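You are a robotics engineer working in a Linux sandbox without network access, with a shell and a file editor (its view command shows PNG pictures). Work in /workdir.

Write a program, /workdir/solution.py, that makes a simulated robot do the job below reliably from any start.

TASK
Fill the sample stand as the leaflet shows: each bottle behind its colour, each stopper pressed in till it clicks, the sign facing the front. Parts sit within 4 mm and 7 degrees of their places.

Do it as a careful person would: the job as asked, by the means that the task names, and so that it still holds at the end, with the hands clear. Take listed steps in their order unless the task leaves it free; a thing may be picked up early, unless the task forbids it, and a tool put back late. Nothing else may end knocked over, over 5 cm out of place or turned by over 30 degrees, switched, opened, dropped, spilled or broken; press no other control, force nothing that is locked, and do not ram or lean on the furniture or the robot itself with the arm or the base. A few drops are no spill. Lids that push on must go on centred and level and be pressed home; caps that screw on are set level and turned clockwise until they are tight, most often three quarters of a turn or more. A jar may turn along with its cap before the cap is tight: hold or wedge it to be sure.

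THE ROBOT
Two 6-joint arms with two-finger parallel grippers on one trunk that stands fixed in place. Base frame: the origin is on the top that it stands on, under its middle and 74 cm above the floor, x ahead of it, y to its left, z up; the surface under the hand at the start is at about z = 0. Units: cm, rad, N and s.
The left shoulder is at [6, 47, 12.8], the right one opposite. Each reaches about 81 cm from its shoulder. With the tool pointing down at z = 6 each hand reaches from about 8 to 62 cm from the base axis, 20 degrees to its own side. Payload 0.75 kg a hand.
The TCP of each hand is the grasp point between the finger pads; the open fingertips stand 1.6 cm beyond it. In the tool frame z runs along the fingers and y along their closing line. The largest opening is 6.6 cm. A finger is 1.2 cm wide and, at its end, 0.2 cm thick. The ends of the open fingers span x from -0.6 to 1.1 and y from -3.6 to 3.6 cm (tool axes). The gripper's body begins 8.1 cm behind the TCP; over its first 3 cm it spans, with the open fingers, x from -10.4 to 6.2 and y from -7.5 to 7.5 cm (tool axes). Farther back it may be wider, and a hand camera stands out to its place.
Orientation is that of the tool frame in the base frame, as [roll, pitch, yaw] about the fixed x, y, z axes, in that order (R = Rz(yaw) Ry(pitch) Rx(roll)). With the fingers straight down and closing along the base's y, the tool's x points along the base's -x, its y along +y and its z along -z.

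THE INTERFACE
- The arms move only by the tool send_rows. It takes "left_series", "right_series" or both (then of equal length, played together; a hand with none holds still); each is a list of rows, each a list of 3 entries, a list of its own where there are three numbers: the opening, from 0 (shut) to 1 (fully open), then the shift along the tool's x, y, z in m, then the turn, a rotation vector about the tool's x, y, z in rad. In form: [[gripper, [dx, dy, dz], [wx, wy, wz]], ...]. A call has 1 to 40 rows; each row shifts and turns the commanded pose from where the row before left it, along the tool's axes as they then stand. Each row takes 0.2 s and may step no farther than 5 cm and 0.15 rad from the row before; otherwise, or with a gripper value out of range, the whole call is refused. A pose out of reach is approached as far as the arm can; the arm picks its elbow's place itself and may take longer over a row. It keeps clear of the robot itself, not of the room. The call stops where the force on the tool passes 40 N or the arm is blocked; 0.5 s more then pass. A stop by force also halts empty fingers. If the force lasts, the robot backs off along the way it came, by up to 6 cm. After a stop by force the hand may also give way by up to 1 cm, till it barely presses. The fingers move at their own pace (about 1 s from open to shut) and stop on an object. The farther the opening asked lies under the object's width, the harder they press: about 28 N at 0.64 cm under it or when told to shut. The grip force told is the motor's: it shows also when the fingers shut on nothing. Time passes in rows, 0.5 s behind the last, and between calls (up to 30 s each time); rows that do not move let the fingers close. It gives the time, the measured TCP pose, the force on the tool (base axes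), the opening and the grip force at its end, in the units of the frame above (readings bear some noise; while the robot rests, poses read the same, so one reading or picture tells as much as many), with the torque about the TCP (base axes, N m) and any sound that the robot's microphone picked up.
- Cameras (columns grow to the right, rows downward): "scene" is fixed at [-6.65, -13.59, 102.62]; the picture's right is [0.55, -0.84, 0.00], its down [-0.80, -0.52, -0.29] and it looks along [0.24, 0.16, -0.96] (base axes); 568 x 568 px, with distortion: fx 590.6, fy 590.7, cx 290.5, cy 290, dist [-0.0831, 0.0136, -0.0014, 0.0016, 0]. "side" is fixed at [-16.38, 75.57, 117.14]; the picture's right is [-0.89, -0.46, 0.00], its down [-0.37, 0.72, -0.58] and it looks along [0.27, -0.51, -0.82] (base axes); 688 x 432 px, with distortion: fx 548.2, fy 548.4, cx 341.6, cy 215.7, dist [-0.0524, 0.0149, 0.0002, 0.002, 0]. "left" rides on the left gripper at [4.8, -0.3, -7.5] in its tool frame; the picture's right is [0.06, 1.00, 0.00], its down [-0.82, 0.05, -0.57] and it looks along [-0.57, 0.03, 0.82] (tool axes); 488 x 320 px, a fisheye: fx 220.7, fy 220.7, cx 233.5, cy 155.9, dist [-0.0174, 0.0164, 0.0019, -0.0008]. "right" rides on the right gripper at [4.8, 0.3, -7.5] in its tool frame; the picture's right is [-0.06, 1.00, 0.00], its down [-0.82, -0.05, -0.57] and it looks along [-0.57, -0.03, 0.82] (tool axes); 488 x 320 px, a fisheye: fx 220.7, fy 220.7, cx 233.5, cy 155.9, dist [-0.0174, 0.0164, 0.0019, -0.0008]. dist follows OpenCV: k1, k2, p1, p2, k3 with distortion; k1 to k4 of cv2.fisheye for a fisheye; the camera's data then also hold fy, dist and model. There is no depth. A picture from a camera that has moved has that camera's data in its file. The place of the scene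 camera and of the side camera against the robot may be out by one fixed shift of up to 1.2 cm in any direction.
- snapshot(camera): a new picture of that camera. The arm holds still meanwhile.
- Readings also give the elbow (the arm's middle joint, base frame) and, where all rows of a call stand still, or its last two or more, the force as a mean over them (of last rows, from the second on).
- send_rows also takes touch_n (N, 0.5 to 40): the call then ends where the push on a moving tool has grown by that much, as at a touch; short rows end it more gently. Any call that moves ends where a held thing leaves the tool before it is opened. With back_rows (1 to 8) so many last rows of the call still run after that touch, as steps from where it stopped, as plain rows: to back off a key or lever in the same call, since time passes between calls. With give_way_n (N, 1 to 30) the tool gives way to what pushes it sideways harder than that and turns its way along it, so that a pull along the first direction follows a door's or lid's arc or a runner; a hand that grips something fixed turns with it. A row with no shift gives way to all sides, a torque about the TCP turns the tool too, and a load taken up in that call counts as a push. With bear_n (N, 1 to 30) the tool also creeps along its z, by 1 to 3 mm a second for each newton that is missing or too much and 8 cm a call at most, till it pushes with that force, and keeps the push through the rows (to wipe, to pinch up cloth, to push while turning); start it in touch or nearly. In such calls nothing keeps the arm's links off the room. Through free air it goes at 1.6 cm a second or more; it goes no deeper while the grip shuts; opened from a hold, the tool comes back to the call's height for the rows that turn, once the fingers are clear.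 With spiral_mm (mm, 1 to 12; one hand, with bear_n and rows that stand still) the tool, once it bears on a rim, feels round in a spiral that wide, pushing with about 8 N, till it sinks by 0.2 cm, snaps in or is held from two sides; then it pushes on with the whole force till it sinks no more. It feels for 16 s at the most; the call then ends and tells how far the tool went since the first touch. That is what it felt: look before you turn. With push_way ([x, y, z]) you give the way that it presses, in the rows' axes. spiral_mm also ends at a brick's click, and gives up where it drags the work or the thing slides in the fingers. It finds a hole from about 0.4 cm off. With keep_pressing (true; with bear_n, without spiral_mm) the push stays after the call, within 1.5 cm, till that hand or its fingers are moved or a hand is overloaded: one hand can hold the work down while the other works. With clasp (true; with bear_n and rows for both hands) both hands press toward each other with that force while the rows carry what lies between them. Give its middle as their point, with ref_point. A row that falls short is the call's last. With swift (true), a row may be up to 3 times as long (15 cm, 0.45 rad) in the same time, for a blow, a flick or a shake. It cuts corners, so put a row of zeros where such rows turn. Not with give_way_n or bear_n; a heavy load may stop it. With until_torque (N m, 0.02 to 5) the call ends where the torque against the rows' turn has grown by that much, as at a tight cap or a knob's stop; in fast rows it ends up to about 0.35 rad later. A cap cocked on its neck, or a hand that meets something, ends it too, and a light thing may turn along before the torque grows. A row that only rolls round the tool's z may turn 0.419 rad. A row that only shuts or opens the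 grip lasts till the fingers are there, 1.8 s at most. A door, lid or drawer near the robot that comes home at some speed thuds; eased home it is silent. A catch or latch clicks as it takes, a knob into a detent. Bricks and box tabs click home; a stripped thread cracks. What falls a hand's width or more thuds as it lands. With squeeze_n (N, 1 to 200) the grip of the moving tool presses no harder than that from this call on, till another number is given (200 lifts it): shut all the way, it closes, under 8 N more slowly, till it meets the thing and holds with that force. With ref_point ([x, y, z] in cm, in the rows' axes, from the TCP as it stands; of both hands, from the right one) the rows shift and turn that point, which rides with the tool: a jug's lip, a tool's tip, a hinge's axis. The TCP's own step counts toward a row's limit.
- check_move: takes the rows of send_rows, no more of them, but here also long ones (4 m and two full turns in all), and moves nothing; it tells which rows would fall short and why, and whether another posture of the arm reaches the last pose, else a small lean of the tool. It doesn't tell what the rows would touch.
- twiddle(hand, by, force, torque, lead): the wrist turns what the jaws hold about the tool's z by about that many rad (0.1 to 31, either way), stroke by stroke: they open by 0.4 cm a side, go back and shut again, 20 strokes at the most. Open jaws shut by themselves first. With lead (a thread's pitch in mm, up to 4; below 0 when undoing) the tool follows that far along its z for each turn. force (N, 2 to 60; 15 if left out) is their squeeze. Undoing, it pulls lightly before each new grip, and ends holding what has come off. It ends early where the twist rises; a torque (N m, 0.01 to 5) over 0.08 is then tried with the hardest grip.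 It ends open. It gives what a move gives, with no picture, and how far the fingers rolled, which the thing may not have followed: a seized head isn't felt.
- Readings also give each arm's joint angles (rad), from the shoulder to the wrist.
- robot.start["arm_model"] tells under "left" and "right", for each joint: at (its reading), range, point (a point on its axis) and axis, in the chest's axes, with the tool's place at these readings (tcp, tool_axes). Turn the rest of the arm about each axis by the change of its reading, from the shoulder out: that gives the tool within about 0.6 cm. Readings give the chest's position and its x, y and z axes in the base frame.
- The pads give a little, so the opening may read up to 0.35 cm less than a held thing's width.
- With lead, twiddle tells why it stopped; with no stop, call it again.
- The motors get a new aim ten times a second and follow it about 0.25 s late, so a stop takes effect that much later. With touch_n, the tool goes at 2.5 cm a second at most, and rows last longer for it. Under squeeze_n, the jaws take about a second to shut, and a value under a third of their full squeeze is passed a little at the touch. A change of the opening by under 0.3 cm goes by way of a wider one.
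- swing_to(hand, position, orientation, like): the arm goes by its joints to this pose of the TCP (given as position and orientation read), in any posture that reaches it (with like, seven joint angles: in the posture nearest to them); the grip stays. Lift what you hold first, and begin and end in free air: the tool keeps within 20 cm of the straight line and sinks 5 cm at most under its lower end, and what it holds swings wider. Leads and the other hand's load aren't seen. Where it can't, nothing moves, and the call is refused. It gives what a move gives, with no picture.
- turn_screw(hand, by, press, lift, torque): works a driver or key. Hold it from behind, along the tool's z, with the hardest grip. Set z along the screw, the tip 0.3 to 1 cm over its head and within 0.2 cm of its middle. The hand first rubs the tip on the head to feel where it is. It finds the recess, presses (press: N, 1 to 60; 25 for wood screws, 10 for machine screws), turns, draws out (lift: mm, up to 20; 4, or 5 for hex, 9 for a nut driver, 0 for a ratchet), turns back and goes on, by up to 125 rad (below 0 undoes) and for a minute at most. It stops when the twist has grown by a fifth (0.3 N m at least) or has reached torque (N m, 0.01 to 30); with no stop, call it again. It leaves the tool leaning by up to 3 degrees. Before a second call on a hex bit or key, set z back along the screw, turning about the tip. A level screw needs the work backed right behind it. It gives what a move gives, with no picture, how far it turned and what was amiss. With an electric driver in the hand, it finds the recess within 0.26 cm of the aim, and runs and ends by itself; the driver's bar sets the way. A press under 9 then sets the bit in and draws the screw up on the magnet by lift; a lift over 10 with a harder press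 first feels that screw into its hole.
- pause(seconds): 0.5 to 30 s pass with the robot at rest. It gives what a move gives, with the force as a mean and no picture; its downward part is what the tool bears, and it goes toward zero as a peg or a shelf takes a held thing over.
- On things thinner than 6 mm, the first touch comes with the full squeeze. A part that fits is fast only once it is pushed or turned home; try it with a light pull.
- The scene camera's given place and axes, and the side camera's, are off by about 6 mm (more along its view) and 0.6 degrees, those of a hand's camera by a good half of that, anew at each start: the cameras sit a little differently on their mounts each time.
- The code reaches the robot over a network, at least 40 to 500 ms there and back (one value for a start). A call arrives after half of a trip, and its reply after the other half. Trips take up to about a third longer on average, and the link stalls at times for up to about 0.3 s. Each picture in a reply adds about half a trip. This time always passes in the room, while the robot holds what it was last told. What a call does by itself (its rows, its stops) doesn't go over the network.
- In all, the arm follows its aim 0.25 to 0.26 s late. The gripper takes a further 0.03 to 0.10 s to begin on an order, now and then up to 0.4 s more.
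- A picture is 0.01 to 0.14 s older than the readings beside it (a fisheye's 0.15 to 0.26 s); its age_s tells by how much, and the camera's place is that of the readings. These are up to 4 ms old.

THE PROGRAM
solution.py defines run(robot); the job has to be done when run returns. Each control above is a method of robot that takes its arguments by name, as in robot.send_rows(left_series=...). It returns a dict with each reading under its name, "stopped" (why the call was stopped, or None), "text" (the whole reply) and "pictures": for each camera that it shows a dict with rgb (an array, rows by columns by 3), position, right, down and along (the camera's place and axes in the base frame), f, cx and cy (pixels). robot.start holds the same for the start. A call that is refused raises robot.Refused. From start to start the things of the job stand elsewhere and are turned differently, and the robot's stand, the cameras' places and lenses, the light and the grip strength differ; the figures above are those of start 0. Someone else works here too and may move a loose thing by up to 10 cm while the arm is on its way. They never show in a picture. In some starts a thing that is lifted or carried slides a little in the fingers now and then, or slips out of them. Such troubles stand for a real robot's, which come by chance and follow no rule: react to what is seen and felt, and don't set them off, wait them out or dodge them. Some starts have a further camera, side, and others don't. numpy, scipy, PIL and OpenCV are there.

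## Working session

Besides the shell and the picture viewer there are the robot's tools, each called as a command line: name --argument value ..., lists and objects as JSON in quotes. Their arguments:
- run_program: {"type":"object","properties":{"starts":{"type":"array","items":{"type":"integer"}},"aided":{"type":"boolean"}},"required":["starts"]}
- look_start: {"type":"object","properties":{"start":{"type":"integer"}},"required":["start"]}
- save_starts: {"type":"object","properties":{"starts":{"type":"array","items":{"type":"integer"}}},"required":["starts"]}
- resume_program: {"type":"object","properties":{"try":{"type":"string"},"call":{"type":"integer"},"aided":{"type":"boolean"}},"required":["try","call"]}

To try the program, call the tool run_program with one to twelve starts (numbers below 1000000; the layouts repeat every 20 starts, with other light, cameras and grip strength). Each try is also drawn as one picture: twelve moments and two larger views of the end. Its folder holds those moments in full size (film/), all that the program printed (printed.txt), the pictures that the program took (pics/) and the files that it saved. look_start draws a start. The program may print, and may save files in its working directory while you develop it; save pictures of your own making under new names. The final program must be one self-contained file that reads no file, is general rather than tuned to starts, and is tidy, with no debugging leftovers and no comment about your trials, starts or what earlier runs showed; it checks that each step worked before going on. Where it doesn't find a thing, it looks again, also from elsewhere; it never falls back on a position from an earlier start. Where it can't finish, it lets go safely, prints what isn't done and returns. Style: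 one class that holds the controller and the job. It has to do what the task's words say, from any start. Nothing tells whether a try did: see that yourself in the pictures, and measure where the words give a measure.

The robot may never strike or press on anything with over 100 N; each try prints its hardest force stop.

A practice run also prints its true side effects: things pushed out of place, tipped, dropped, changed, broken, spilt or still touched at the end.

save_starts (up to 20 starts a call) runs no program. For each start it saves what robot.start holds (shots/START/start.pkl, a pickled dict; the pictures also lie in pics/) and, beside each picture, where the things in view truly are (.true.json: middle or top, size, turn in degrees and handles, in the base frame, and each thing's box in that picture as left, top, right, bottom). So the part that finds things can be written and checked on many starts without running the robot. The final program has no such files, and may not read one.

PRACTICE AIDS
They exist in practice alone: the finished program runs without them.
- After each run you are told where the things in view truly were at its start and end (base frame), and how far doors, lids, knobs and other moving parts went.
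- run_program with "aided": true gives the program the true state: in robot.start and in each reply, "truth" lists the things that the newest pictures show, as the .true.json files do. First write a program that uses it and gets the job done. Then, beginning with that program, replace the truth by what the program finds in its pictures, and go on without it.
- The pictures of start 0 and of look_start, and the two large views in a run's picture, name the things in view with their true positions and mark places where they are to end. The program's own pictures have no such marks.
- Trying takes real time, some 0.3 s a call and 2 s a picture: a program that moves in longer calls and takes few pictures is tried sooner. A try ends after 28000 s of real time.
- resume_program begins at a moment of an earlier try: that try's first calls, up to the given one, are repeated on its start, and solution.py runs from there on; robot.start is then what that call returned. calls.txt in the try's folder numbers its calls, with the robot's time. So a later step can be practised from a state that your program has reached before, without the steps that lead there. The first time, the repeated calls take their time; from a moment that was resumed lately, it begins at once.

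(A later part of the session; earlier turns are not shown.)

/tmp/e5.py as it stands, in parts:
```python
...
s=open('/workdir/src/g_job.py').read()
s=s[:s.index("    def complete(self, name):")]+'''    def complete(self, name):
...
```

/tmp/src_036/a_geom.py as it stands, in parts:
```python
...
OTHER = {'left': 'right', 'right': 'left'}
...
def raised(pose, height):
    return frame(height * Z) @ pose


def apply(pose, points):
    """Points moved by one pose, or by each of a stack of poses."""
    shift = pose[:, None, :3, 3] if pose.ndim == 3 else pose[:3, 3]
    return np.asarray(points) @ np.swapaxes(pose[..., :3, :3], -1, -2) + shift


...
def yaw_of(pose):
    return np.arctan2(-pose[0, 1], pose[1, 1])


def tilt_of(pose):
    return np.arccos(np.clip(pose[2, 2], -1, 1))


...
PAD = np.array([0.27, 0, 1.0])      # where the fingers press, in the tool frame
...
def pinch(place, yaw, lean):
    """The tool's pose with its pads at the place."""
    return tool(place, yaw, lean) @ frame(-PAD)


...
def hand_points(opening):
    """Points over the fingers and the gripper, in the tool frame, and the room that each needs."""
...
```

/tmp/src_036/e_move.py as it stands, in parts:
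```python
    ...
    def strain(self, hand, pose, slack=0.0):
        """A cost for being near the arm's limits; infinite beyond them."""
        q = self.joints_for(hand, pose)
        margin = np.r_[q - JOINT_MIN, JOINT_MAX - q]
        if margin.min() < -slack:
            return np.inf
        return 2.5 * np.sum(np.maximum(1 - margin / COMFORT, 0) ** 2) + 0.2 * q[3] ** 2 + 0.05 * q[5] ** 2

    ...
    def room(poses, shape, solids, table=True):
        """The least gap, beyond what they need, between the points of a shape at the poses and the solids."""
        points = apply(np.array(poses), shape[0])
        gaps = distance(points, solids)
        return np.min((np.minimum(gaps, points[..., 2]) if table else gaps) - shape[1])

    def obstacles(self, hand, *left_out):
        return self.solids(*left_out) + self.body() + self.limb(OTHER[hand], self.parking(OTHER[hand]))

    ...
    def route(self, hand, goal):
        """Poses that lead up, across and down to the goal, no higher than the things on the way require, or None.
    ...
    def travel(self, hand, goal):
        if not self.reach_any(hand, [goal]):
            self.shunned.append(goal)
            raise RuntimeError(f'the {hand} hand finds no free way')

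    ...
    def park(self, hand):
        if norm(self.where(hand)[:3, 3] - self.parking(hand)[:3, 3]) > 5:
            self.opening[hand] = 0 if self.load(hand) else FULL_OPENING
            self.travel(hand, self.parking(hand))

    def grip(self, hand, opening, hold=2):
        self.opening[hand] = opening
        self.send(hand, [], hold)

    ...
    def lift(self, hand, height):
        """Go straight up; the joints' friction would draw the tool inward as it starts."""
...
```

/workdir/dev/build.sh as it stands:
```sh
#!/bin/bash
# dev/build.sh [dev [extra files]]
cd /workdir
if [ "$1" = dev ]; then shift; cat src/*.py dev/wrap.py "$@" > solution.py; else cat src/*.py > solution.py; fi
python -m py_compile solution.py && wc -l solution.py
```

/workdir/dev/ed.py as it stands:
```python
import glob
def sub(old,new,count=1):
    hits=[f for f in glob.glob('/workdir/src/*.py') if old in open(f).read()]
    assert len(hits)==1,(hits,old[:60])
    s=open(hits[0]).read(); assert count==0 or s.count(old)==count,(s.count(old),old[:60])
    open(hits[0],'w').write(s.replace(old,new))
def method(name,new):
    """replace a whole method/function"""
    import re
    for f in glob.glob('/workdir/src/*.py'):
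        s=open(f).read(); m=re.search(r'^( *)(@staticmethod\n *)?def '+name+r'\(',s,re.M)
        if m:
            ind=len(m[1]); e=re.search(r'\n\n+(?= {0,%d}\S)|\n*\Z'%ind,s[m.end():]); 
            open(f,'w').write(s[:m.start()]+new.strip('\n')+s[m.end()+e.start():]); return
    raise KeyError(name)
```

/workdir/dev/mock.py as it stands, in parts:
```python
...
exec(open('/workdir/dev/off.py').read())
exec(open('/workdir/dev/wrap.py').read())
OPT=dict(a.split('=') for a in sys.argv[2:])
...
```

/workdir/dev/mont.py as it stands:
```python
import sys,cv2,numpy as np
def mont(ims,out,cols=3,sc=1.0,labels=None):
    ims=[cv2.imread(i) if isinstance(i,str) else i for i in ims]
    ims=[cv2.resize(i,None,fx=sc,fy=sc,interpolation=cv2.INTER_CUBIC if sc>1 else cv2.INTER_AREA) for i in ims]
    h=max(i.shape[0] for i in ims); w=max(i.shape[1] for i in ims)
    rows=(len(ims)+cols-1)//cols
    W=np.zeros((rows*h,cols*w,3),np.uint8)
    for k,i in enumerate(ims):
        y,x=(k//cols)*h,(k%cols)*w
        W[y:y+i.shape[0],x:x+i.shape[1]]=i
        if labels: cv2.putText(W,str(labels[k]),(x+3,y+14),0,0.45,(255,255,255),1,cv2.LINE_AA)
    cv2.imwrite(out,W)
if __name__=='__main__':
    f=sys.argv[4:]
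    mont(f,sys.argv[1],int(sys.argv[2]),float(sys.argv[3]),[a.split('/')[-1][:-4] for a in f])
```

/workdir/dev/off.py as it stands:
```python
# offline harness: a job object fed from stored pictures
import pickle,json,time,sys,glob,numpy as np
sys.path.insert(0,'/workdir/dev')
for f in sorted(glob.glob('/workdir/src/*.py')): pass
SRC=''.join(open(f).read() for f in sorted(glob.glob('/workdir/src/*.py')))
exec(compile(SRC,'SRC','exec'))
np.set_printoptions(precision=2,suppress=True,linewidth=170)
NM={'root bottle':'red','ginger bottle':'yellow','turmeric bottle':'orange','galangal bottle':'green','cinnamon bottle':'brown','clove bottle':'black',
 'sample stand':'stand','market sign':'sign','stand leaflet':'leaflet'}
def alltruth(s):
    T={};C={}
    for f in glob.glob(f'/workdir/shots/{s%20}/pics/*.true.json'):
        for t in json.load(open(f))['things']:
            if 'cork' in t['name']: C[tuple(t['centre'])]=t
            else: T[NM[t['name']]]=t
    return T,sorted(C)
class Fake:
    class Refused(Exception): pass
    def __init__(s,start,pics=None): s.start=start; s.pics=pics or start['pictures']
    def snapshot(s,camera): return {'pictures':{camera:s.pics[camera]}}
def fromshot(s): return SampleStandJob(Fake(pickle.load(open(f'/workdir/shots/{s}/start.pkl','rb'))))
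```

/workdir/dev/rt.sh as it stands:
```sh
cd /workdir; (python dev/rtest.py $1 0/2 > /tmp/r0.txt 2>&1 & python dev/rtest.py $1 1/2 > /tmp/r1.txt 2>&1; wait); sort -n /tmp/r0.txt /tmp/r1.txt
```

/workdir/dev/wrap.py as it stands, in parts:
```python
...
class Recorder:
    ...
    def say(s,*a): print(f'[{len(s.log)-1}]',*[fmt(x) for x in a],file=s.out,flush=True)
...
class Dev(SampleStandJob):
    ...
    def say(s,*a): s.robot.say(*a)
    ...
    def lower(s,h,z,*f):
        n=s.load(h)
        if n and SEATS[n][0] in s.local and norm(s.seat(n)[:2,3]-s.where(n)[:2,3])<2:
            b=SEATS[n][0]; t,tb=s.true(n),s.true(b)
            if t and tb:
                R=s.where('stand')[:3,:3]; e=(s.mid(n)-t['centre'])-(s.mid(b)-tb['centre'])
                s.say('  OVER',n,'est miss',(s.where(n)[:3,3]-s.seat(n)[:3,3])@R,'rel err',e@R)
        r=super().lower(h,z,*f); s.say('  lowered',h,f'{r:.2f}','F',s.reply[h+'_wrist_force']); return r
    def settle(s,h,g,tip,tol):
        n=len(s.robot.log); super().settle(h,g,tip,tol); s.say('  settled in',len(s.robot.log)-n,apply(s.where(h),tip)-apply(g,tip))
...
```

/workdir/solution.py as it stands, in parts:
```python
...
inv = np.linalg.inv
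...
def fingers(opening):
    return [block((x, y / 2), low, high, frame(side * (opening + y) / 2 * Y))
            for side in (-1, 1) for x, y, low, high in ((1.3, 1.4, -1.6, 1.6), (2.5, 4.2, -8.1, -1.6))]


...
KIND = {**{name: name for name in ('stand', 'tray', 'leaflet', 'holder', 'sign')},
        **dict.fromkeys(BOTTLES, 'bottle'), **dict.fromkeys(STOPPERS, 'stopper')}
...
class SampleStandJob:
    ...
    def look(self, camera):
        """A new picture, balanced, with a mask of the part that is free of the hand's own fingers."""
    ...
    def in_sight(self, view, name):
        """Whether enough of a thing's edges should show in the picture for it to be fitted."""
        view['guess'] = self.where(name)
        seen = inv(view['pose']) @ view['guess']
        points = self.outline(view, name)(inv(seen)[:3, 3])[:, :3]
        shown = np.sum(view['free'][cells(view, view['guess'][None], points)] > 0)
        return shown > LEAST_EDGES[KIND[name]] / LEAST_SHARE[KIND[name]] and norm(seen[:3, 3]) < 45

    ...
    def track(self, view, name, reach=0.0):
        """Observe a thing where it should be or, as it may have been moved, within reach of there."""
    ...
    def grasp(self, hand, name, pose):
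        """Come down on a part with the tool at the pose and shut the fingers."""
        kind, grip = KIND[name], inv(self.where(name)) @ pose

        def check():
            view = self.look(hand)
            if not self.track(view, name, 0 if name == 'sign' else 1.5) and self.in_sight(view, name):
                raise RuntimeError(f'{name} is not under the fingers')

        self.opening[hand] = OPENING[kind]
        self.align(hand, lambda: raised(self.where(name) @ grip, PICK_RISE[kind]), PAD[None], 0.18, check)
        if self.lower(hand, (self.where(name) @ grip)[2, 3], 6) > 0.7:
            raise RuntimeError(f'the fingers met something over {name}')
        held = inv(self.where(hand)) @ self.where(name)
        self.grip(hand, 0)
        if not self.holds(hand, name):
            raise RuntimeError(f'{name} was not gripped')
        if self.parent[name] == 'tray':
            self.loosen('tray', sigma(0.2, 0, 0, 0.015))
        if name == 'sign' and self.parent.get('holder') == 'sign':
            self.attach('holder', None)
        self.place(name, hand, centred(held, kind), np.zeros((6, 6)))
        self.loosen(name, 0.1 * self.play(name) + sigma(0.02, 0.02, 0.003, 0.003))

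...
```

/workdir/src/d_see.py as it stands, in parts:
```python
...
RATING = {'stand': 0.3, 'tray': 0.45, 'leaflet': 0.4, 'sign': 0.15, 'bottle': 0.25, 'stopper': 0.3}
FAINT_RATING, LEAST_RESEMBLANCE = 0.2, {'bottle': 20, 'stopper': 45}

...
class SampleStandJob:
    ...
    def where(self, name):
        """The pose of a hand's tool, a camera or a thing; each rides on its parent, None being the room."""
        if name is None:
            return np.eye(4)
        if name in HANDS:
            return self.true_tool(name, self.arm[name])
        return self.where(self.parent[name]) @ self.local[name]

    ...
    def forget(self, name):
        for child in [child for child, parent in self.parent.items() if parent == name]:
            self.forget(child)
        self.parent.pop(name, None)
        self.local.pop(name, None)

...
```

```bash
cd /workdir; bash dev/rt.sh stopper > /tmp/rt_s2.txt; grep "none" /tmp/rt_s2.txt | awk '{for(i=1;i<=NF;i++) if($i=="s"&&$(i+1)>25) print}'; grep BAD /tmp/rt_s2.txt
cat > dev/scen.py <<'EOF'


# ---------------- stoppers left against the stand (practice only)
_deliver=Dev.deliver
def _deliver2(s,hand,name):
    if not hasattr(s,'rng'): s.rng=np.random.default_rng(int(abs(s.robot.start['left_position'][0])*1000)); s.dropped=[]
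    if name not in ('stopper 2','stopper 4') or name in s.dropped: return _deliver(s,hand,name)
    s.dropped.append(name); s.park(OTHER[hand]); st=s.where('stand'); sol=s.obstacles(hand,name)
    for _ in range(400):
        side=s.rng.choice([-1,1]); p=apply(st,(s.rng.uniform(-14,14),side*7.0,3.2))
        pose=pinch(p,yaw_of(st)-side*np.pi/2+s.rng.choice([0,np.pi]),s.rng.choice([-0.4,-0.2,0.7,0.9,1.0]))
        if tilt_of(pose@s.local[name])>0.45 and s.strain(hand,pose)+s.strain(hand,raised(pose,10))<4 and s.room([raised(pose,h) for h in (0,3,6,9)],hand_points(4.4),sol)>0 and s.route(hand,raised(pose,8)): break
    else: return _deliver(s,hand,name)
    s.travel(hand,raised(pose,8)); s.settle(hand,raised(pose,2),PAD,0.3); s.lower(hand,pose[2,3],4); s.forget(name); s.grip(hand,4.4); s.lift(hand,8); s.say('FORCED DROP',name,p)
    raise RuntimeError('left by the stand')
Dev.deliver=_deliver2
_shove=Dev.choose_shove
def _shove2(s,n):
    r=_shove(s,n); s.say('SHOVE',r[0],r[2],r[3]); return r
Dev.choose_shove=_shove2
_look=Dev.look
def _look2(s,c):
    v=_look(s,c)
    if c=='scene':
        for t in s.robot.truth:
            z=t['centre'][2]
            if 'cork' in t['name'] and not(abs(z-2)<.1 and t['tilt']<5 or abs(z-9.8)<.2 and t['tilt']<5) or 'bottle' in t['name'] and t['tilt']>8: s.say('   LOOSE',t['name'],t['centre'],t['tilt'])
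    return v
Dev.look=_look2
_attempt=Dev.attempt
def _attempt2(s,step,*a):
    if s.reply['t']>1700: raise SystemError('time cap')
    return _attempt(s,step,*a)
Dev.attempt=_attempt2
EOF
sed "s#^exec(open('/workdir/dev/wrap.py').read())#exec(open('/workdir/dev/wrap.py').read()+open('/workdir/dev/scen.py').read())#" dev/mock.py > /tmp/mock_scen.py; python /tmp/mock_scen.py 18 & python /tmp/mock_scen.py 3; wait; grep -h "FORCED\|SHOVE\|TROUBLE" /tmp/mock/18/out.txt /tmp/mock/3/out.txt
```

```text
  9 312/861  none          got  90 z1.4 s  34 False 2s
 10 312/867  none          got  90 z1.4 s  35 False 2s
 11 312/876  none          got  90 z1.4 s  35 False 2s
 12 312/885  none          got  90 z1.4 s  34 False 2s
 13 312/894  none          got  90 z1.4 s  32 False 2s
 14 312/903  none          got  90 z1.4 s  30 False 2s
 44 316/361  none          got  59 z1.4 s  37 True 2s
 86 322/229  none          got 180 z1.3 s  77 False 2s
 87 322/239  none          got 180 z1.3 s  72 False 2s
125 437/260  none          got  90 z1.4 s  70 False 2s
130 437/298  none          got  90 z1.4 s  44 False 2s
 62 317/306  true  46 z2.6 got   0 z2.2 s  79 True err 0.61 0.62 BAD 2s
105 324/267  true   0 z5.3 got   0 z5.2 s  12 False err 0.22 0.22 BAD 3s
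109 324/295  true   0 z5.3 got   0 z4.9 s  15 False err 0.47 0.47 BAD 2s
110 324/551  true   0 z5.3 got   0 z4.9 s  15 False err 0.49 0.49 BAD 2s
131 437/408  true   0 z2.0 got  59 z1.4 s 162 True err 0.76 0.74 BAD 3s
133 437/545  true   0 z2.0 got  90 z1.4 s 153 False err 1.11 1.11 BAD 2s
159 538/529  true  91 z5.4 got  90 z5.2 s  44 True err 0.24 0.25 BAD 2s
168 538/752  true  60 z1.3 got  90 z1.4 s  36 False err 0.41 0.41 BAD 2s
169 538/766  true  60 z1.3 got   0 z1.3 s  51 False err 0.57 0.57 BAD 2s
3 the stand is filled
   troubles 2 t 643 cpu 46 {} []
18 the stand is filled
   troubles 2 t 740 cpu 67 {} []
[203] FORCED DROP stopper 2 [32.76 -5.6 3.2]
[203] TROUBLE left by the stand
[271] FORCED DROP stopper 4 [32.79 -3.71 3.2]
[271] TROUBLE left by the stand
[174] FORCED DROP stopper 2 [25.59 -2.41 3.2]
[174] TROUBLE left by the stand
[243] FORCED DROP stopper 4 [25.96 -2.84 3.2]
[243] TROUBLE left by the stand
```

```bash
cd /workdir; python - <<'EOF'
exec(open('/workdir/dev/ed.py').read())
sub("{'bottle': 20, 'stopper': 45}","{'bottle': 20, 'stopper': 41}")
EOF
dev/build.sh dev dev/scen.py
```

```text
2057 solution.py
```

run_program --starts '[558,543,547,550,555,544]' --aided true

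```text
start 558: the program ran to its end; ended at 1170 s after 600 calls; force stops 0; side effects: none; picture: runs/037_start558/film.png
truly, at the start (base frame, cm): sample stand middle [26.0, 8.4, 2.0], turned 89.0 degrees; root bottle middle [41.9, 34.2, 4.1], turned 24.0 degrees; ginger bottle middle [25.1, 45.5, 4.1], turned -30.0 degrees; turmeric bottle middle [32.1, 29.1, 4.1], turned -36.0 degrees; galangal bottle middle [18.3, 36.3, 4.1], turned -5.0 degrees; cinnamon bottle middle [38.4, 24.7, 4.1], turned 41.0 degrees; clove bottle middle [34.8, 39.3, 4.1], turned 12.0 degrees; market sign middle [42.0, -27.0, 7.7], turned -90.0 degrees; cork stopper middle [25.2, -21.5, 2.0], turned -90.0 degrees; cork stopper middle [30.8, -21.5, 2.0], turned -90.0 degrees; cork stopper middle [25.2, -27.0, 2.0], turned -90.0 degrees; cork stopper middle [30.8, -27.0, 2.0], turned -90.0 degrees; cork stopper middle [25.2, -32.5, 2.0], turned -90.0 degrees; cork stopper middle [30.8, -32.5, 2.0], turned -90.0 degrees; stand leaflet middle [60.1, 8.6, 13.3], turned -85.0 degrees
truly, at the end (base frame, cm): sample stand middle [26.0, 8.4, 2.0], turned 89.0 degrees; root bottle middle [26.4, -4.7, 5.5], turned -52.0 degrees; ginger bottle middle [26.5, 0.7, 5.5], turned -105.0 degrees; turmeric bottle middle [26.7, 5.7, 5.5], turned -67.0 degrees; galangal bottle middle [26.7, 10.9, 5.5], turned -36.0 degrees; cinnamon bottle middle [26.8, 16.2, 5.5], turned 10.0 degrees; clove bottle middle [26.9, 21.3, 5.5], turned -49.0 degrees; market sign middle [22.5, 8.6, 9.3], turned 89.0 degrees; cork stopper middle [26.9, 21.3, 9.8], turned 134.0 degrees; cork stopper middle [26.8, 16.2, 9.8], turned -16.0 degrees; cork stopper middle [26.7, 10.9, 9.8], turned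 -130.0 degrees; cork stopper middle [26.7, 5.7, 9.8], turned -30.0 degrees; cork stopper middle [26.5, 0.7, 9.8], turned -53.0 degrees; cork stopper middle [26.4, -4.7, 9.8], turned -91.0 degrees
the stand is filled
troubles 6 pics 135 calls 601 real 1657 cpu 128

start 543: the program ran to its end; ended at 989 s after 450 calls; force stops 0; side effects: none; picture: runs/037_start543/film.png
truly, at the start (base frame, cm): sample stand middle [30.7, 2.4, 2.0], turned 130.0 degrees; root bottle middle [38.9, 45.1, 4.1], turned -3.0 degrees; ginger bottle middle [26.1, 38.0, 4.1], turned -34.0 degrees; turmeric bottle middle [42.7, 27.5, 4.1], turned 0.0 degrees; galangal bottle middle [33.1, 38.1, 4.1], turned -22.0 degrees; cinnamon bottle middle [31.0, 26.4, 4.1], turned -19.0 degrees; clove bottle middle [40.2, 36.9, 4.1], turned 7.0 degrees; market sign middle [47.0, -32.0, 7.7], turned -90.0 degrees; cork stopper middle [30.2, -26.5, 2.0], turned -90.0 degrees; cork stopper middle [35.8, -26.5, 2.0], turned -90.0 degrees; cork stopper middle [30.2, -32.0, 2.0], turned -90.0 degrees; cork stopper middle [35.8, -32.0, 2.0], turned -90.0 degrees; cork stopper middle [30.2, -37.5, 2.0], turned -90.0 degrees; cork stopper middle [35.8, -37.5, 2.0], turned -90.0 degrees; stand leaflet middle [58.7, 14.5, 13.3], turned -96.0 degrees
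truly, at the end (base frame, cm): sample stand middle [30.7, 2.4, 2.0], turned 130.0 degrees; root bottle middle [39.6, -7.3, 5.5], turned -24.0 degrees; ginger bottle middle [36.2, -3.3, 5.5], turned -54.0 degrees; turmeric bottle middle [33.0, 0.8, 5.5], turned -34.0 degrees; galangal bottle middle [29.6, 4.9, 5.5], turned -82.0 degrees; cinnamon bottle middle [26.2, 8.7, 5.5], turned -38.0 degrees; clove bottle middle [22.8, 12.8, 5.5], turned -44.0 degrees; market sign middle [27.9, 0.1, 9.3], turned 130.0 degrees; cork stopper middle [22.8, 12.8, 9.8], turned 11.0 degrees; cork stopper middle [26.2, 8.7, 9.8], turned -20.0 degrees; cork stopper middle [29.6, 4.9, 9.8], turned 164.0 degrees; cork stopper middle [33.0, 0.8, 9.8], turned -5.0 degrees; cork stopper middle [36.2, -3.3, 9.8], turned -157.0 degrees; cork stopper middle [39.6, -7.3, 9.8], turned -80.0 degrees
the stand is filled
troubles 2 pics 106 calls 451 real 1383 cpu 93

start 547: the program ran to its end; ended at 1513 s after 744 calls; force stops 0; side effects: none; picture: runs/037_start547/film.png
truly, at the start (base frame, cm): sample stand middle [27.3, 13.9, 2.0], turned -86.0 degrees; root bottle middle [41.3, 53.4, 4.1], turned 3.0 degrees; ginger bottle middle [15.8, 58.1, 4.1], turned -10.0 degrees; turmeric bottle middle [34.3, 38.7, 4.1], turned 0.0 degrees; galangal bottle middle [20.1, 35.3, 4.1], turned -19.0 degrees; cinnamon bottle middle [23.1, 44.0, 4.1], turned 2.0 degrees; clove bottle middle [30.8, 45.1, 4.1], turned -157.0 degrees; market sign middle [42.0, -17.0, 7.7], turned -90.0 degrees; cork stopper middle [25.2, -11.5, 2.0], turned -90.0 degrees; cork stopper middle [30.8, -11.5, 2.0], turned -90.0 degrees; cork stopper middle [25.2, -17.0, 2.0], turned -90.0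 degrees; cork stopper middle [30.8, -17.0, 2.0], turned -90.0 degrees; cork stopper middle [25.2, -22.5, 2.0], turned -90.0 degrees; cork stopper middle [30.8, -22.5, 2.0], turned -90.0 degrees; stand leaflet middle [53.9, 24.4, 13.3], turned -100.0 degrees
truly, at the end (base frame, cm): sample stand middle [27.3, 13.9, 2.0], turned -86.0 degrees; root bottle middle [25.9, 26.8, 5.5], turned -52.0 degrees; ginger bottle middle [26.2, 21.7, 5.5], turned -126.0 degrees; turmeric bottle middle [26.5, 16.4, 5.5], turned -56.0 degrees; galangal bottle middle [26.9, 11.2, 5.5], turned -60.0 degrees; cinnamon bottle middle [27.3, 6.0, 5.5], turned -69.0 degrees; clove bottle middle [27.7, 0.8, 5.5], turned 132.0 degrees; market sign middle [30.9, 14.2, 9.3], turned -86.0 degrees; cork stopper middle [27.7, 0.8, 9.8], turned -86.0 degrees; cork stopper middle [27.3, 6.0, 9.8], turned -72.0 degrees; cork stopper middle [26.9, 11.2, 9.8], turned 41.0 degrees; cork stopper middle [26.5, 16.4, 9.8], turned -43.0 degrees; cork stopper middle [26.2, 21.7, 9.8], turned 171.0 degrees; cork stopper middle [25.9, 26.8, 9.8], turned -12.0 degrees
the stand is filled
troubles 2 pics 143 calls 745 real 2147 cpu 155

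start 550: the program ran to its end; ended at 1210 s after 517 calls; force stops 0; side effects: none; picture: runs/037_start550/film.png
truly, at the start (base frame, cm): sample stand middle [31.9, 17.4, 2.0], turned 19.0 degrees; root bottle middle [48.7, 56.2, 4.1], turned -47.0 degrees; ginger bottle middle [22.7, 52.0, 4.1], turned -1.0 degrees; turmeric bottle middle [26.0, 32.3, 4.1], turned -24.0 degrees; galangal bottle middle [42.4, 34.4, 4.1], turned -15.0 degrees; cinnamon bottle middle [35.1, 41.0, 4.1], turned -32.0 degrees; clove bottle middle [40.1, 50.8, 4.1], turned 27.0 degrees; market sign middle [47.0, -17.0, 7.7], turned -90.0 degrees; cork stopper middle [30.2, -11.5, 2.0], turned -90.0 degrees; cork stopper middle [35.8, -11.5, 2.0], turned -90.0 degrees; cork stopper middle [30.2, -17.0, 2.0], turned -90.0 degrees; cork stopper middle [35.8, -17.0, 2.0], turned -90.0 degrees; cork stopper middle [30.2, -22.5, 2.0], turned -90.0 degrees; cork stopper middle [35.8, -22.5, 2.0], turned -90.0 degrees; stand leaflet middle [64.5, 19.9, 13.3], turned -92.0 degrees
truly, at the end (base frame, cm): sample stand middle [31.9, 17.4, 2.0], turned 19.0 degrees; root bottle middle [19.8, 12.7, 5.5], turned -133.0 degrees; ginger bottle middle [24.8, 14.3, 5.5], turned -28.0 degrees; turmeric bottle middle [29.6, 15.9, 5.5], turned 9.0 degrees; galangal bottle middle [34.6, 17.6, 5.5], turned 3.0 degrees; cinnamon bottle middle [39.6, 19.2, 5.5], turned -13.0 degrees; clove bottle middle [44.5, 20.9, 5.5], turned 31.0 degrees; market sign middle [30.8, 20.8, 9.3], turned 19.0 degrees; cork stopper middle [44.5, 20.9, 9.8], turned -12.0 degrees; cork stopper middle [39.6, 19.2, 9.8], turned -12.0 degrees; cork stopper middle [34.6, 17.6, 9.8], turned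 -91.0 degrees; cork stopper middle [29.6, 15.9, 9.8], turned -80.0 degrees; cork stopper middle [24.8, 14.3, 9.8], turned 176.0 degrees; cork stopper middle [19.8, 12.7, 9.8], turned -26.0 degrees
the stand is filled
troubles 2 pics 110 calls 518 real 1677 cpu 109

start 555: the program ran to its end; ended at 1283 s after 583 calls; force stops 0; side effects: none; picture: runs/037_start555/film.png
truly, at the start (base frame, cm): sample stand middle [29.9, 17.1, 2.0], turned -133.0 degrees; root bottle middle [51.3, 53.5, 4.1], turned 7.0 degrees; ginger bottle middle [24.8, 51.9, 4.1], turned 25.0 degrees; turmeric bottle middle [46.2, 38.3, 4.1], turned 8.0 degrees; galangal bottle middle [22.5, 44.8, 4.1], turned 17.0 degrees; cinnamon bottle middle [30.1, 40.4, 4.1], turned -9.0 degrees; clove bottle middle [33.5, 50.0, 4.1], turned 40.0 degrees; market sign middle [47.0, -17.0, 7.7], turned -90.0 degrees; cork stopper middle [30.2, -11.5, 2.0], turned -90.0 degrees; cork stopper middle [35.8, -11.5, 2.0], turned -90.0 degrees; cork stopper middle [30.2, -17.0, 2.0], turned -90.0 degrees; cork stopper middle [35.8, -17.0, 2.0], turned -90.0 degrees; cork stopper middle [30.2, -22.5, 2.0], turned -90.0 degrees; cork stopper middle [35.8, -22.5, 2.0], turned -90.0 degrees; stand leaflet middle [63.0, 23.5, 13.3], turned -97.0 degrees
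truly, at the end (base frame, cm): sample stand middle [29.9, 17.1, 2.0], turned -133.0 degrees; root bottle middle [38.3, 26.9, 5.5], turned -36.0 degrees; ginger bottle middle [34.8, 23.1, 5.5], turned 26.0 degrees; turmeric bottle middle [31.3, 19.3, 5.5], turned -95.0 degrees; galangal bottle middle [27.7, 15.6, 5.5], turned -87.0 degrees; cinnamon bottle middle [24.2, 11.8, 5.5], turned -113.0 degrees; clove bottle middle [20.6, 7.9, 5.5], turned -80.0 degrees; market sign middle [32.6, 14.6, 9.3], turned -133.0 degrees; cork stopper middle [20.6, 7.9, 9.8], turned -73.0 degrees; cork stopper middle [24.2, 11.8, 9.8], turned -42.0 degrees; cork stopper middle [27.7, 15.6, 9.8], turned 136.0 degrees; cork stopper middle [31.3, 19.3, 9.8], turned -51.0 degrees; cork stopper middle [34.8, 23.1, 9.8], turned -6.0 degrees; cork stopper middle [38.3, 26.9, 9.8], turned 39.0 degrees
the stand is filled
troubles 2 pics 124 calls 584 real 1786 cpu 122

start 544: the program ran to its end; ended at 985 s after 486 calls; force stops 0; side effects: none; picture: runs/037_start544/film.png
truly, at the start (base frame, cm): sample stand middle [37.1, -1.3, 2.0], turned 48.0 degrees; root bottle middle [44.2, 41.0, 4.1], turned -178.0 degrees; ginger bottle middle [23.2, 39.5, 4.1], turned -7.0 degrees; turmeric bottle middle [49.5, 23.7, 4.1], turned -13.0 degrees; galangal bottle middle [17.4, 30.2, 4.1], turned -6.0 degrees; cinnamon bottle middle [29.5, 19.6, 4.1], turned 28.0 degrees; clove bottle middle [43.4, 34.7, 4.1], turned 32.0 degrees; market sign middle [47.0, -32.0, 7.7], turned -90.0 degrees; cork stopper middle [30.2, -26.5, 2.0], turned -90.0 degrees; cork stopper middle [35.8, -26.5, 2.0], turned -90.0 degrees; cork stopper middle [30.2, -32.0, 2.0],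 turned -90.0 degrees; cork stopper middle [35.8, -32.0, 2.0], turned -90.0 degrees; cork stopper middle [30.2, -37.5, 2.0], turned -90.0 degrees; cork stopper middle [35.8, -37.5, 2.0], turned -90.0 degrees; stand leaflet middle [64.4, 6.7, 13.3], turned -93.0 degrees
truly, at the end (base frame, cm): sample stand middle [37.1, -1.4, 2.0], turned 48.0 degrees; root bottle middle [28.9, -11.4, 5.5], turned 158.0 degrees; ginger bottle middle [32.3, -7.6, 5.5], turned -5.0 degrees; turmeric bottle middle [35.9, -3.8, 5.5], turned -55.0 degrees; galangal bottle middle [39.3, 0.1, 5.5], turned -49.0 degrees; cinnamon bottle middle [42.9, 4.0, 5.5], turned 0.0 degrees; clove bottle middle [46.4, 7.9, 5.5], turned -39.0 degrees; market sign middle [34.5, 1.1, 9.3], turned 48.0 degrees; cork stopper middle [46.4, 7.9, 9.8], turned -110.0 degrees; cork stopper middle [42.9, 4.0, 9.8], turned -42.0 degrees; cork stopper middle [39.3, 0.1, 9.8], turned -47.0 degrees; cork stopper middle [35.9, -3.8, 9.8], turned -103.0 degrees; cork stopper middle [32.3, -7.6, 9.8], turned 39.0 degrees; cork stopper middle [28.9, -11.4, 9.8], turned -88.0 degrees
the stand is filled
troubles 2 pics 107 calls 487 real 1337 cpu 82
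```

```bash
cd /workdir; for d in runs/037_*; do echo == $d; grep "FORCED\|SHOVE\|TROUBLE\|OVER sign\|LOOSE\|RESTING" $d/out.txt | cut -c1-130; done; grep -h "OVER sign" runs/036_*/out.txt
```

```text
== runs/037_start543
[205] FORCED DROP stopper 2 [30.64 -8.23 3.21]
[205] TROUBLE left by the stand
[211]    LOOSE cork stopper [29.5 -7.5 1.3] 58
[221]   RESTING stopper 2 near [28.22 -8.3 1.35] 3 views score 113.71 [30.39 -8.02 1.44 59.01 -165.0]
[282] FORCED DROP stopper 4 [23.81 0.03 3.19]
[282] TROUBLE left by the stand
[289]    LOOSE cork stopper [19.4 -1.8 1.3] 180
[299]   RESTING stopper 4 near [20.53 -1.97 1.35] 3 views score 93.82 [20.23 -2.42 1.3 180.0 0.0]
[332]   RESTING stopper 4 near [18.09 -3.14 1.7] 3 views score 119.62 [17.54 -1.88 1.35 90.0 -60.0]
[441]   OVER sign est miss [0.05 0.0 3.23] rel err [-0.02 0.07 0.02]
== runs/037_start544
[231] FORCED DROP stopper 2 [28.91 -0.93 3.2]
[231] TROUBLE left by the stand
[238]    LOOSE cork stopper [24.8 1.9 1.3] 180
[248]   RESTING stopper 2 near [26.38 -0.05 1.35] 3 views score 107.93 [25.33 1.9 1.3 180.0 0.0]
[282]   RESTING stopper 2 near [18.13 3.09 1.7] 3 views score 110.27 [17.88 2.72 1.35 90.0 60.0]
[347] FORCED DROP stopper 4 [23.83 -6.16 3.19]
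[347] TROUBLE left by the stand
[354]    LOOSE cork stopper [23.4 -5.8 1.3] 58
[364]   RESTING stopper 4 near [23.32 -5.44 1.3] 3 views score 118.63 [23.7 -5.67 1.44 59.01 135.0]
[476]   OVER sign est miss [0.01 0.03 2.84] rel err [-0.05 0.07 0.04]
== runs/037_start547
[344] FORCED DROP stopper 2 [21.88 11.04 3.22]
[344] TROUBLE left by the stand
[351]    LOOSE cork stopper [15.7 11.2 1.3] 180
[360]   RESTING stopper 2 near [16.95 10.35 1.35] 3 views score 101.55 [17.1 10.8 1.3 180.0 0.0]
[396]   RESTING stopper 2 near [12.18 -12.32 1.7] 3 views score 98.14 [12.41 -11.49 1.35 90.0 -135.0]
[499] FORCED DROP stopper 4 [22.42 3.25 3.23]
[499] TROUBLE left by the stand
[506]    LOOSE cork stopper [15.9 2.8 1.4] 91
[515]   RESTING stopper 4 near [15.36 3.68 1.35] 3 views score 114.46 [17.36 2.5 1.35 90.0 165.0]
[527]   RESTING stopper 4 near [17.32 2.52 1.32] 3 views score 108.17 [17.38 2.55 1.35 90.0 165.0]
[539]   RESTING stopper 4 near [17.34 2.56 1.32] 3 views score 111.71 [17.4 2.58 1.35 90.0 165.0]
[551]   RESTING stopper 4 near [17.36 2.58 1.32] 3 views score 108.91 [17.41 2.61 1.35 90.0 165.0]
[551] SHOVE left 5.0 [-6.24 6.48 1.0]
[572]   RESTING stopper 4 near [11.8 8.46 2.23] 3 views score 110.24 [11.56 9.38 1.35 90.0 165.0]
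[616]   RESTING stopper 4 near [11.62 -11.81 1.7] 3 views score 114.44 [12.45 -10.82 1.44 59.01 -135.0]
[732]   OVER sign est miss [0.05 -0.02 2.58] rel err [-0.04 0.05 -0.03]
== runs/037_start550
[217] FORCED DROP stopper 2 [26.26 7.88 3.17]
[217] TROUBLE left by the stand
[224]    LOOSE cork stopper [27.2 3.8 1.3] 180
[233]   RESTING stopper 2 near [28.15 3.73 1.35] 3 views score 93.65 [27.7 3.73 1.3 180.0 0.0]
[268]   RESTING stopper 2 near [14.95 -9.1 1.7] 3 views score 109.3 [15.33 -8.72 1.35 90.0 -135.0]
[350] FORCED DROP stopper 4 [34.3 10.54 3.2]
[350] TROUBLE left by the stand
[357]    LOOSE cork stopper [33.6 10.0 1.4] 91
[366]   RESTING stopper 4 near [34.82 8.62 1.35] 3 views score 88.78 [34.09 10.02 1.35 90.0 -75.0]
[406]   RESTING stopper 4 near [14.84 0.17 1.3] 3 views score 91.06 [14.99 0.02 1.3 0.0 0.0]
[508]   OVER sign est miss [0.03 -0.01 2.9] rel err [-0.01 0.01 0.01]
== runs/037_start555
[248] FORCED DROP stopper 2 [26.15 2.66 3.16]
[248] TROUBLE left by the stand
[255]    LOOSE cork stopper [28.2 -1.2 1.3] 180
[265]   RESTING stopper 2 near [27.68 -3.65 1.35] 3 views score 87.24 [27.98 -1.55 1.3 180.0 0.0]
[302]   RESTING stopper 2 near [18.02 -9.11 1.7] 3 views score 91.42 [18.55 -9.03 1.35 90.0 -135.0]
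[331]   RESTING stopper 2 near [15.07 -2.93 1.3] 3 views score 85.26 [15.07 -2.93 1.3 0.0 0.0]
[413] FORCED DROP stopper 4 [27.7 4.19 3.17]
[413] TROUBLE left by the stand
[420]    LOOSE cork stopper [30.2 0.9 1.3] 180
[430]   RESTING stopper 4 near [29.74 -1.59 1.35] 3 views score 83.94 [30.04 0.51 1.3 180.0 0.0]
[467]   RESTING stopper 4 near [17.63 -8.97 1.7] 3 views score 96.93 [18.01 -8.59 1.35 90.0 -135.0]
[572]   OVER sign est miss [-0.06 -0.03 2.85] rel err [-0.02 0.05 -0.05]
== runs/037_start558
[238] FORCED DROP stopper 2 [32.51 -5.84 3.21]
[238] TROUBLE left by the stand
[244]    LOOSE cork stopper [33.3 -4.4 1.3] 59
[254]   RESTING stopper 2 near [34.84 -5.26 1.35] 3 views score 74.95 [32.68 -5.39 1.44 59.01 15.0]
[271] TROUBLE stopper 2 is not under the fingers
[283]   RESTING stopper 2 near [32.75 -5.4 1.41] 3 views score 91.41 [32.53 -5.53 1.44 59.01 15.0]
[296] TROUBLE stopper 2 is not under the fingers
[308]   RESTING stopper 2 near [32.62 -5.59 1.44] 3 views score 91.3 [32.55 -5.57 1.44 59.01 15.0]
[325] TROUBLE stopper 2 is not under the fingers
[337]   RESTING stopper 2 near [32.65 -5.54 1.41] 3 views score 90.74 [32.44 -5.67 1.44 59.01 15.0]
[344] TROUBLE stopper 2 is not under the fingers
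[356]   RESTING stopper 2 near [32.56 -5.68 1.43] 3 views score 91.19 [32.49 -5.66 1.44 59.01 15.0]
[423] FORCED DROP stopper 4 [32.2 -5.37 3.22]
[423] TROUBLE left by the stand
[429]    LOOSE cork stopper [36.9 -4.7 1.3] 180
[439]   RESTING stopper 4 near [36.44 -6.22 1.35] 3 views score 100.61 [36.14 -5.92 1.3 180.0 0.0]
[476]   RESTING stopper 4 near [39.06 30.3 1.7] 3 views score 117.74 [39.16 29.94 1.35 90.0 120.0]
[588]   OVER sign est miss [0.05 0.0 3.41] rel err [-0.03 -0.01 -0.09]
[459]   OVER sign est miss [0.05 0.05 2.75] rel err [0.25 0.06 0.05]
[362]   OVER sign est miss [0.08 -0.05 3.11] rel err [0.05 0.07 0.02]
[525]   OVER sign est miss [-0.01 -0.07 2.64] rel err [0.03 -0.07 -0.06]
[547]   OVER sign est miss [0.02 -0.04 2.78] rel err [0.03 -0.06 -0.02]
```

```bash
cd /workdir; sed -n '/^\[254\]/,/^\[375\]/p' runs/037_start558/out.txt | grep -v "settled\|true cork\| red \| yellow \| orange \| green \| brown \| black \| sign " | cut -c1-130 | head -70; python dev/rp.py 037_start558 4 50 271:c2 296:c2 325:c2 344:c2 2>&1 | tail -5
```

```text
[254]   RESTING stopper 2 near [34.84 -5.26 1.35] 3 views score 74.95 [32.68 -5.39 1.44 59.01 15.0]
[254]     r stopper 2 FAIL 19/0.47 d=0.00   err [-0.62 -0.99 0.14] tilt 59.0/59
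     [255] every row is in reach
[257]     r stopper 2 FAIL 17/0.42 d=0.00   err [-0.62 -0.99 0.14] tilt 59.0/59
     [258] every row is in reach
[260]     r stopper 2 ok 22/0.55 d=0.10   err [-0.56 -1.06 0.14] tilt 59.3/59
[260] FETCH stopper 2 t=463.1
     [261] every row is in reach
[263]     r stopper 2 FAIL 16/0.40 10/0.25 d=0.00   err [-0.56 -1.06 0.14] tilt 59.3/59
[263]       search stopper 2 0.72 [31.27 -5.65 10.61]
[263]     r stopper 2 FAIL 16/0.40 11/0.28 d=0.00   err [-0.56 -1.06 0.14] tilt 59.3/59
     [264] every row is in reach
[266]     r stopper 2 ok 22/0.55 18/0.45 d=0.04   err [-0.55 -1.02 0.13] tilt 59.3/59
[266] GRASP right stopper 2 [33.42 -5.29 2.83 -2.97 0.3] t=477.9
     [267] every row is in reach
[271]     r stopper 2 FAIL 16/0.40 11/0.28 d=0.00   err [-0.55 -1.0 0.11] tilt 59.3/59
[271] TROUBLE stopper 2 is not under the fingers
[271] RECOVER t=491.1
     [275] every row is in reach
     [278] every row is in reach
     [281] every row is in reach
[283]   RESTING stopper 2 near [32.75 -5.4 1.41] 3 views score 91.41 [32.53 -5.53 1.44 59.01 15.0]
[283]     r stopper 2 FAIL 19/0.47 d=0.00   err [-0.77 -1.13 0.14] tilt 59.0/59
     [284] every row is in reach
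[286]     r stopper 2 FAIL 19/0.47 d=0.00   err [-0.77 -1.13 0.14] tilt 59.0/59
     [287] every row is in reach
[289]     r stopper 2 ok 25/0.62 d=0.13   err [-0.68 -1.22 0.15] tilt 59.2/59
[289] FETCH stopper 2 t=520.5
     [290] every row is in reach
[292]     r stopper 2 ok 26/0.65 25/0.62 d=0.03   err [-0.68 -1.19 0.14] tilt 59.1/59
[292] GRASP right stopper 2 [33.8 -5.39 2.7 0.17 0.3] t=524.7
     [293] every row is in reach
[296]     r stopper 2 FAIL 18/0.45 16/0.40 d=0.00   err [-0.68 -1.19 0.14] tilt 59.1/59
[296] TROUBLE stopper 2 is not under the fingers
[296] RECOVER t=530.1
     [300] every row is in reach
     [303] every row is in reach
     [306] every row is in reach
[308]   RESTING stopper 2 near [32.62 -5.59 1.44] 3 views score 91.3 [32.55 -5.57 1.44 59.01 15.0]
[308]     r stopper 2 FAIL 18/0.45 d=0.00   err [-0.75 -1.17 0.14] tilt 59.0/59
     [309] every row is in reach
[311]     r stopper 2 FAIL 19/0.47 d=0.00   err [-0.75 -1.17 0.14] tilt 59.0/59
     [312] every row is in reach
[314]     r stopper 2 ok 24/0.60 d=0.13   err [-0.66 -1.27 0.14] tilt 59.3/59
[314] FETCH stopper 2 t=555.8
     [315] every row is in reach
[317]     r stopper 2 FAIL 16/0.40 13/0.33 d=0.00   err [-0.66 -1.27 0.14] tilt 59.3/59
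[317]       search stopper 2 0.72 [31.29 -4.47 -26.91]
[317]     r stopper 2 FAIL 16/0.40 17/0.42 d=0.00   err [-0.66 -1.27 0.14] tilt 59.3/59
     [318] every row is in reach
[320]     r stopper 2 ok 21/0.53 23/0.57 d=0.07   err [-0.66 -1.19 0.13] tilt 59.3/59
[320] GRASP right stopper 2 [33.33 -5.42 2.83 -2.97 0.3] t=569.4
     [321] every row is in reach
[325]     r stopper 2 FAIL 16/0.40 14/0.35 d=0.00   err [-0.65 -1.14 0.11] tilt 59.4/59
[325] TROUBLE stopper 2 is not under the fingers
[325] RECOVER t=582.5
     [329] every row is in reach
     [332] every row is in reach
     [335] every row is in reach
[337]   RESTING stopper 2 near [32.65 -5.54 1.41] 3 views score 90.74 [32.44 -5.67 1.44 59.01 15.0]
[337]     r stopper 2 ok 21/0.53 d=0.12   err [-0.74 -1.27 0.13] tilt 59.0/59
[337] FETCH stopper 2 t=602.9
     [338] every row is in reach
[340]     r stopper 2 ok 22/0.55 20/0.50 d=0.01   err [-0.74 -1.28 0.13] tilt 59.0/59
[340] GRASP right stopper 2 [33.72 -5.4 2.7 0.23 0.3] t=609.6
     [341] every row is in reach
[344]     r stopper 2 FAIL 19/0.47 17/0.42 d=0.00   err [-0.74 -1.28 0.13] tilt 59.0/59
[344] TROUBLE stopper 2 is not under the fingers
[344] RECOVER t=615.2
     [348] every row is in reach
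271 stopper 2 True
296 stopper 2 False
325 stopper 2 False
344 stopper 2 False
```

View /workdir/v/a.png

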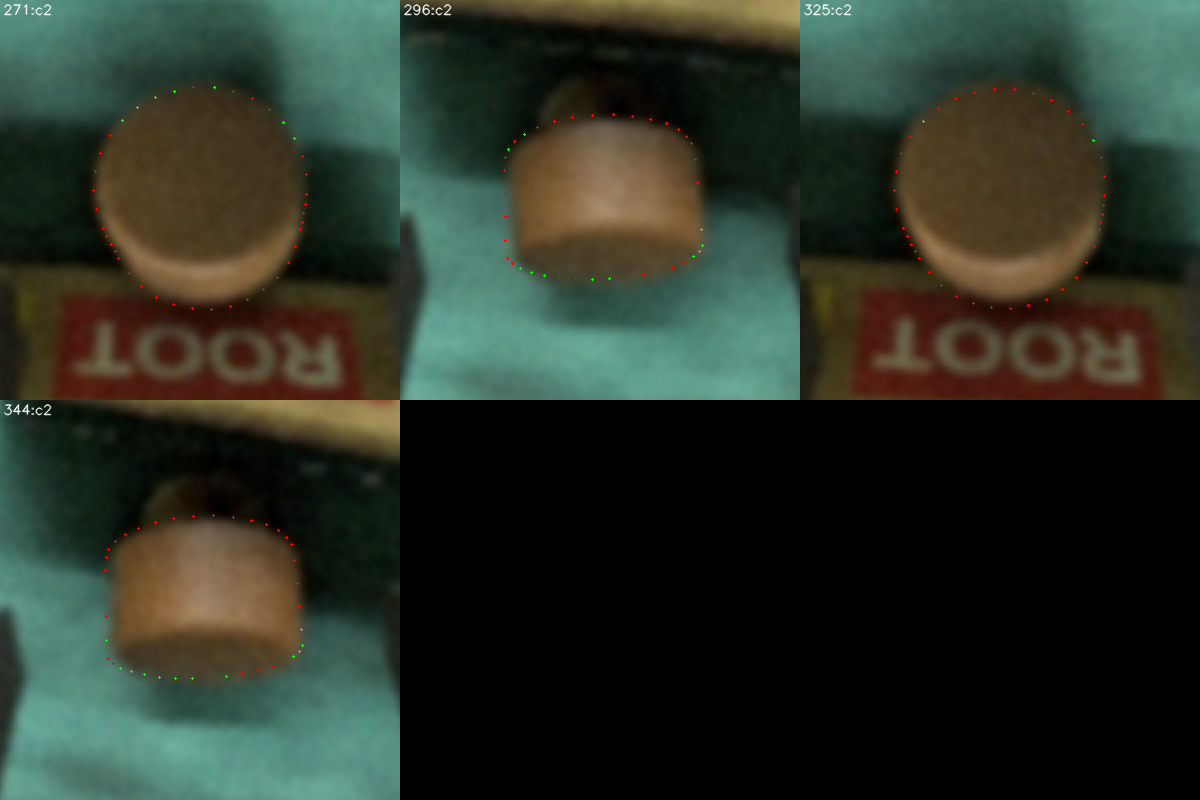

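```bash
cd /workdir; python - <<'EOF'
exec(open('/workdir/dev/ed.py').read())
sub('''        """Come down on a part with the tool at the pose and shut the fingers."""
        kind, grip = KIND[name], inv(self.where(name)) @ pose

        def check():
            view = self.look(hand)
            if not self.track(view, name, 0 if name == 'sign' else 1.5) and self.in_sight(view, name):
''','''        """Come down on a part with the tool at the pose and shut the fingers.

        A fallen stopper, which shows poorly in shadow and comes to no harm, is tried for even if it isn't made out."""
        kind, grip = KIND[name], inv(self.where(name)) @ pose
        fallen = kind == 'stopper' and tilt_of(self.where(name)) > 0.3

        def check():
            view = self.look(hand)
            if not (self.track(view, name, 0 if name == 'sign' else 1.5) or fallen) and self.in_sight(view, name):
''')
EOF
dev/build.sh; awk 'length>120' solution.py; python -m pyflakes solution.py 2>&1 | head; grep -n "PUSH_LENGTH\|choose_push" solution.py; (python dev/mock.py 13 drop=0.06 only=stopper seed=2 & python dev/mock.py 16 ; wait); rm -rf /tmp/src_038; cp -r src /tmp/src_038; cp solution.py /tmp/good_038.py; tail -5 solution.py
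```

```text
1941 solution.py
python3.13: No module named pyflakes
16 the stand is filled
   troubles 0 t 578 cpu 34 {} []
13 the stand is filled
   troubles 3 t 809 cpu 68 {} [('stopper 1', [44.0, -26.0], 3.1), ('stopper 2', [26.0, -56.0], 3.1), ('stopper 2', [32.0, -69.0], 1.6)]
        print('not done: ' + ', '.join(missing) if missing else 'the stand is filled')


def run(robot):
    SampleStandJob(robot).run()
```

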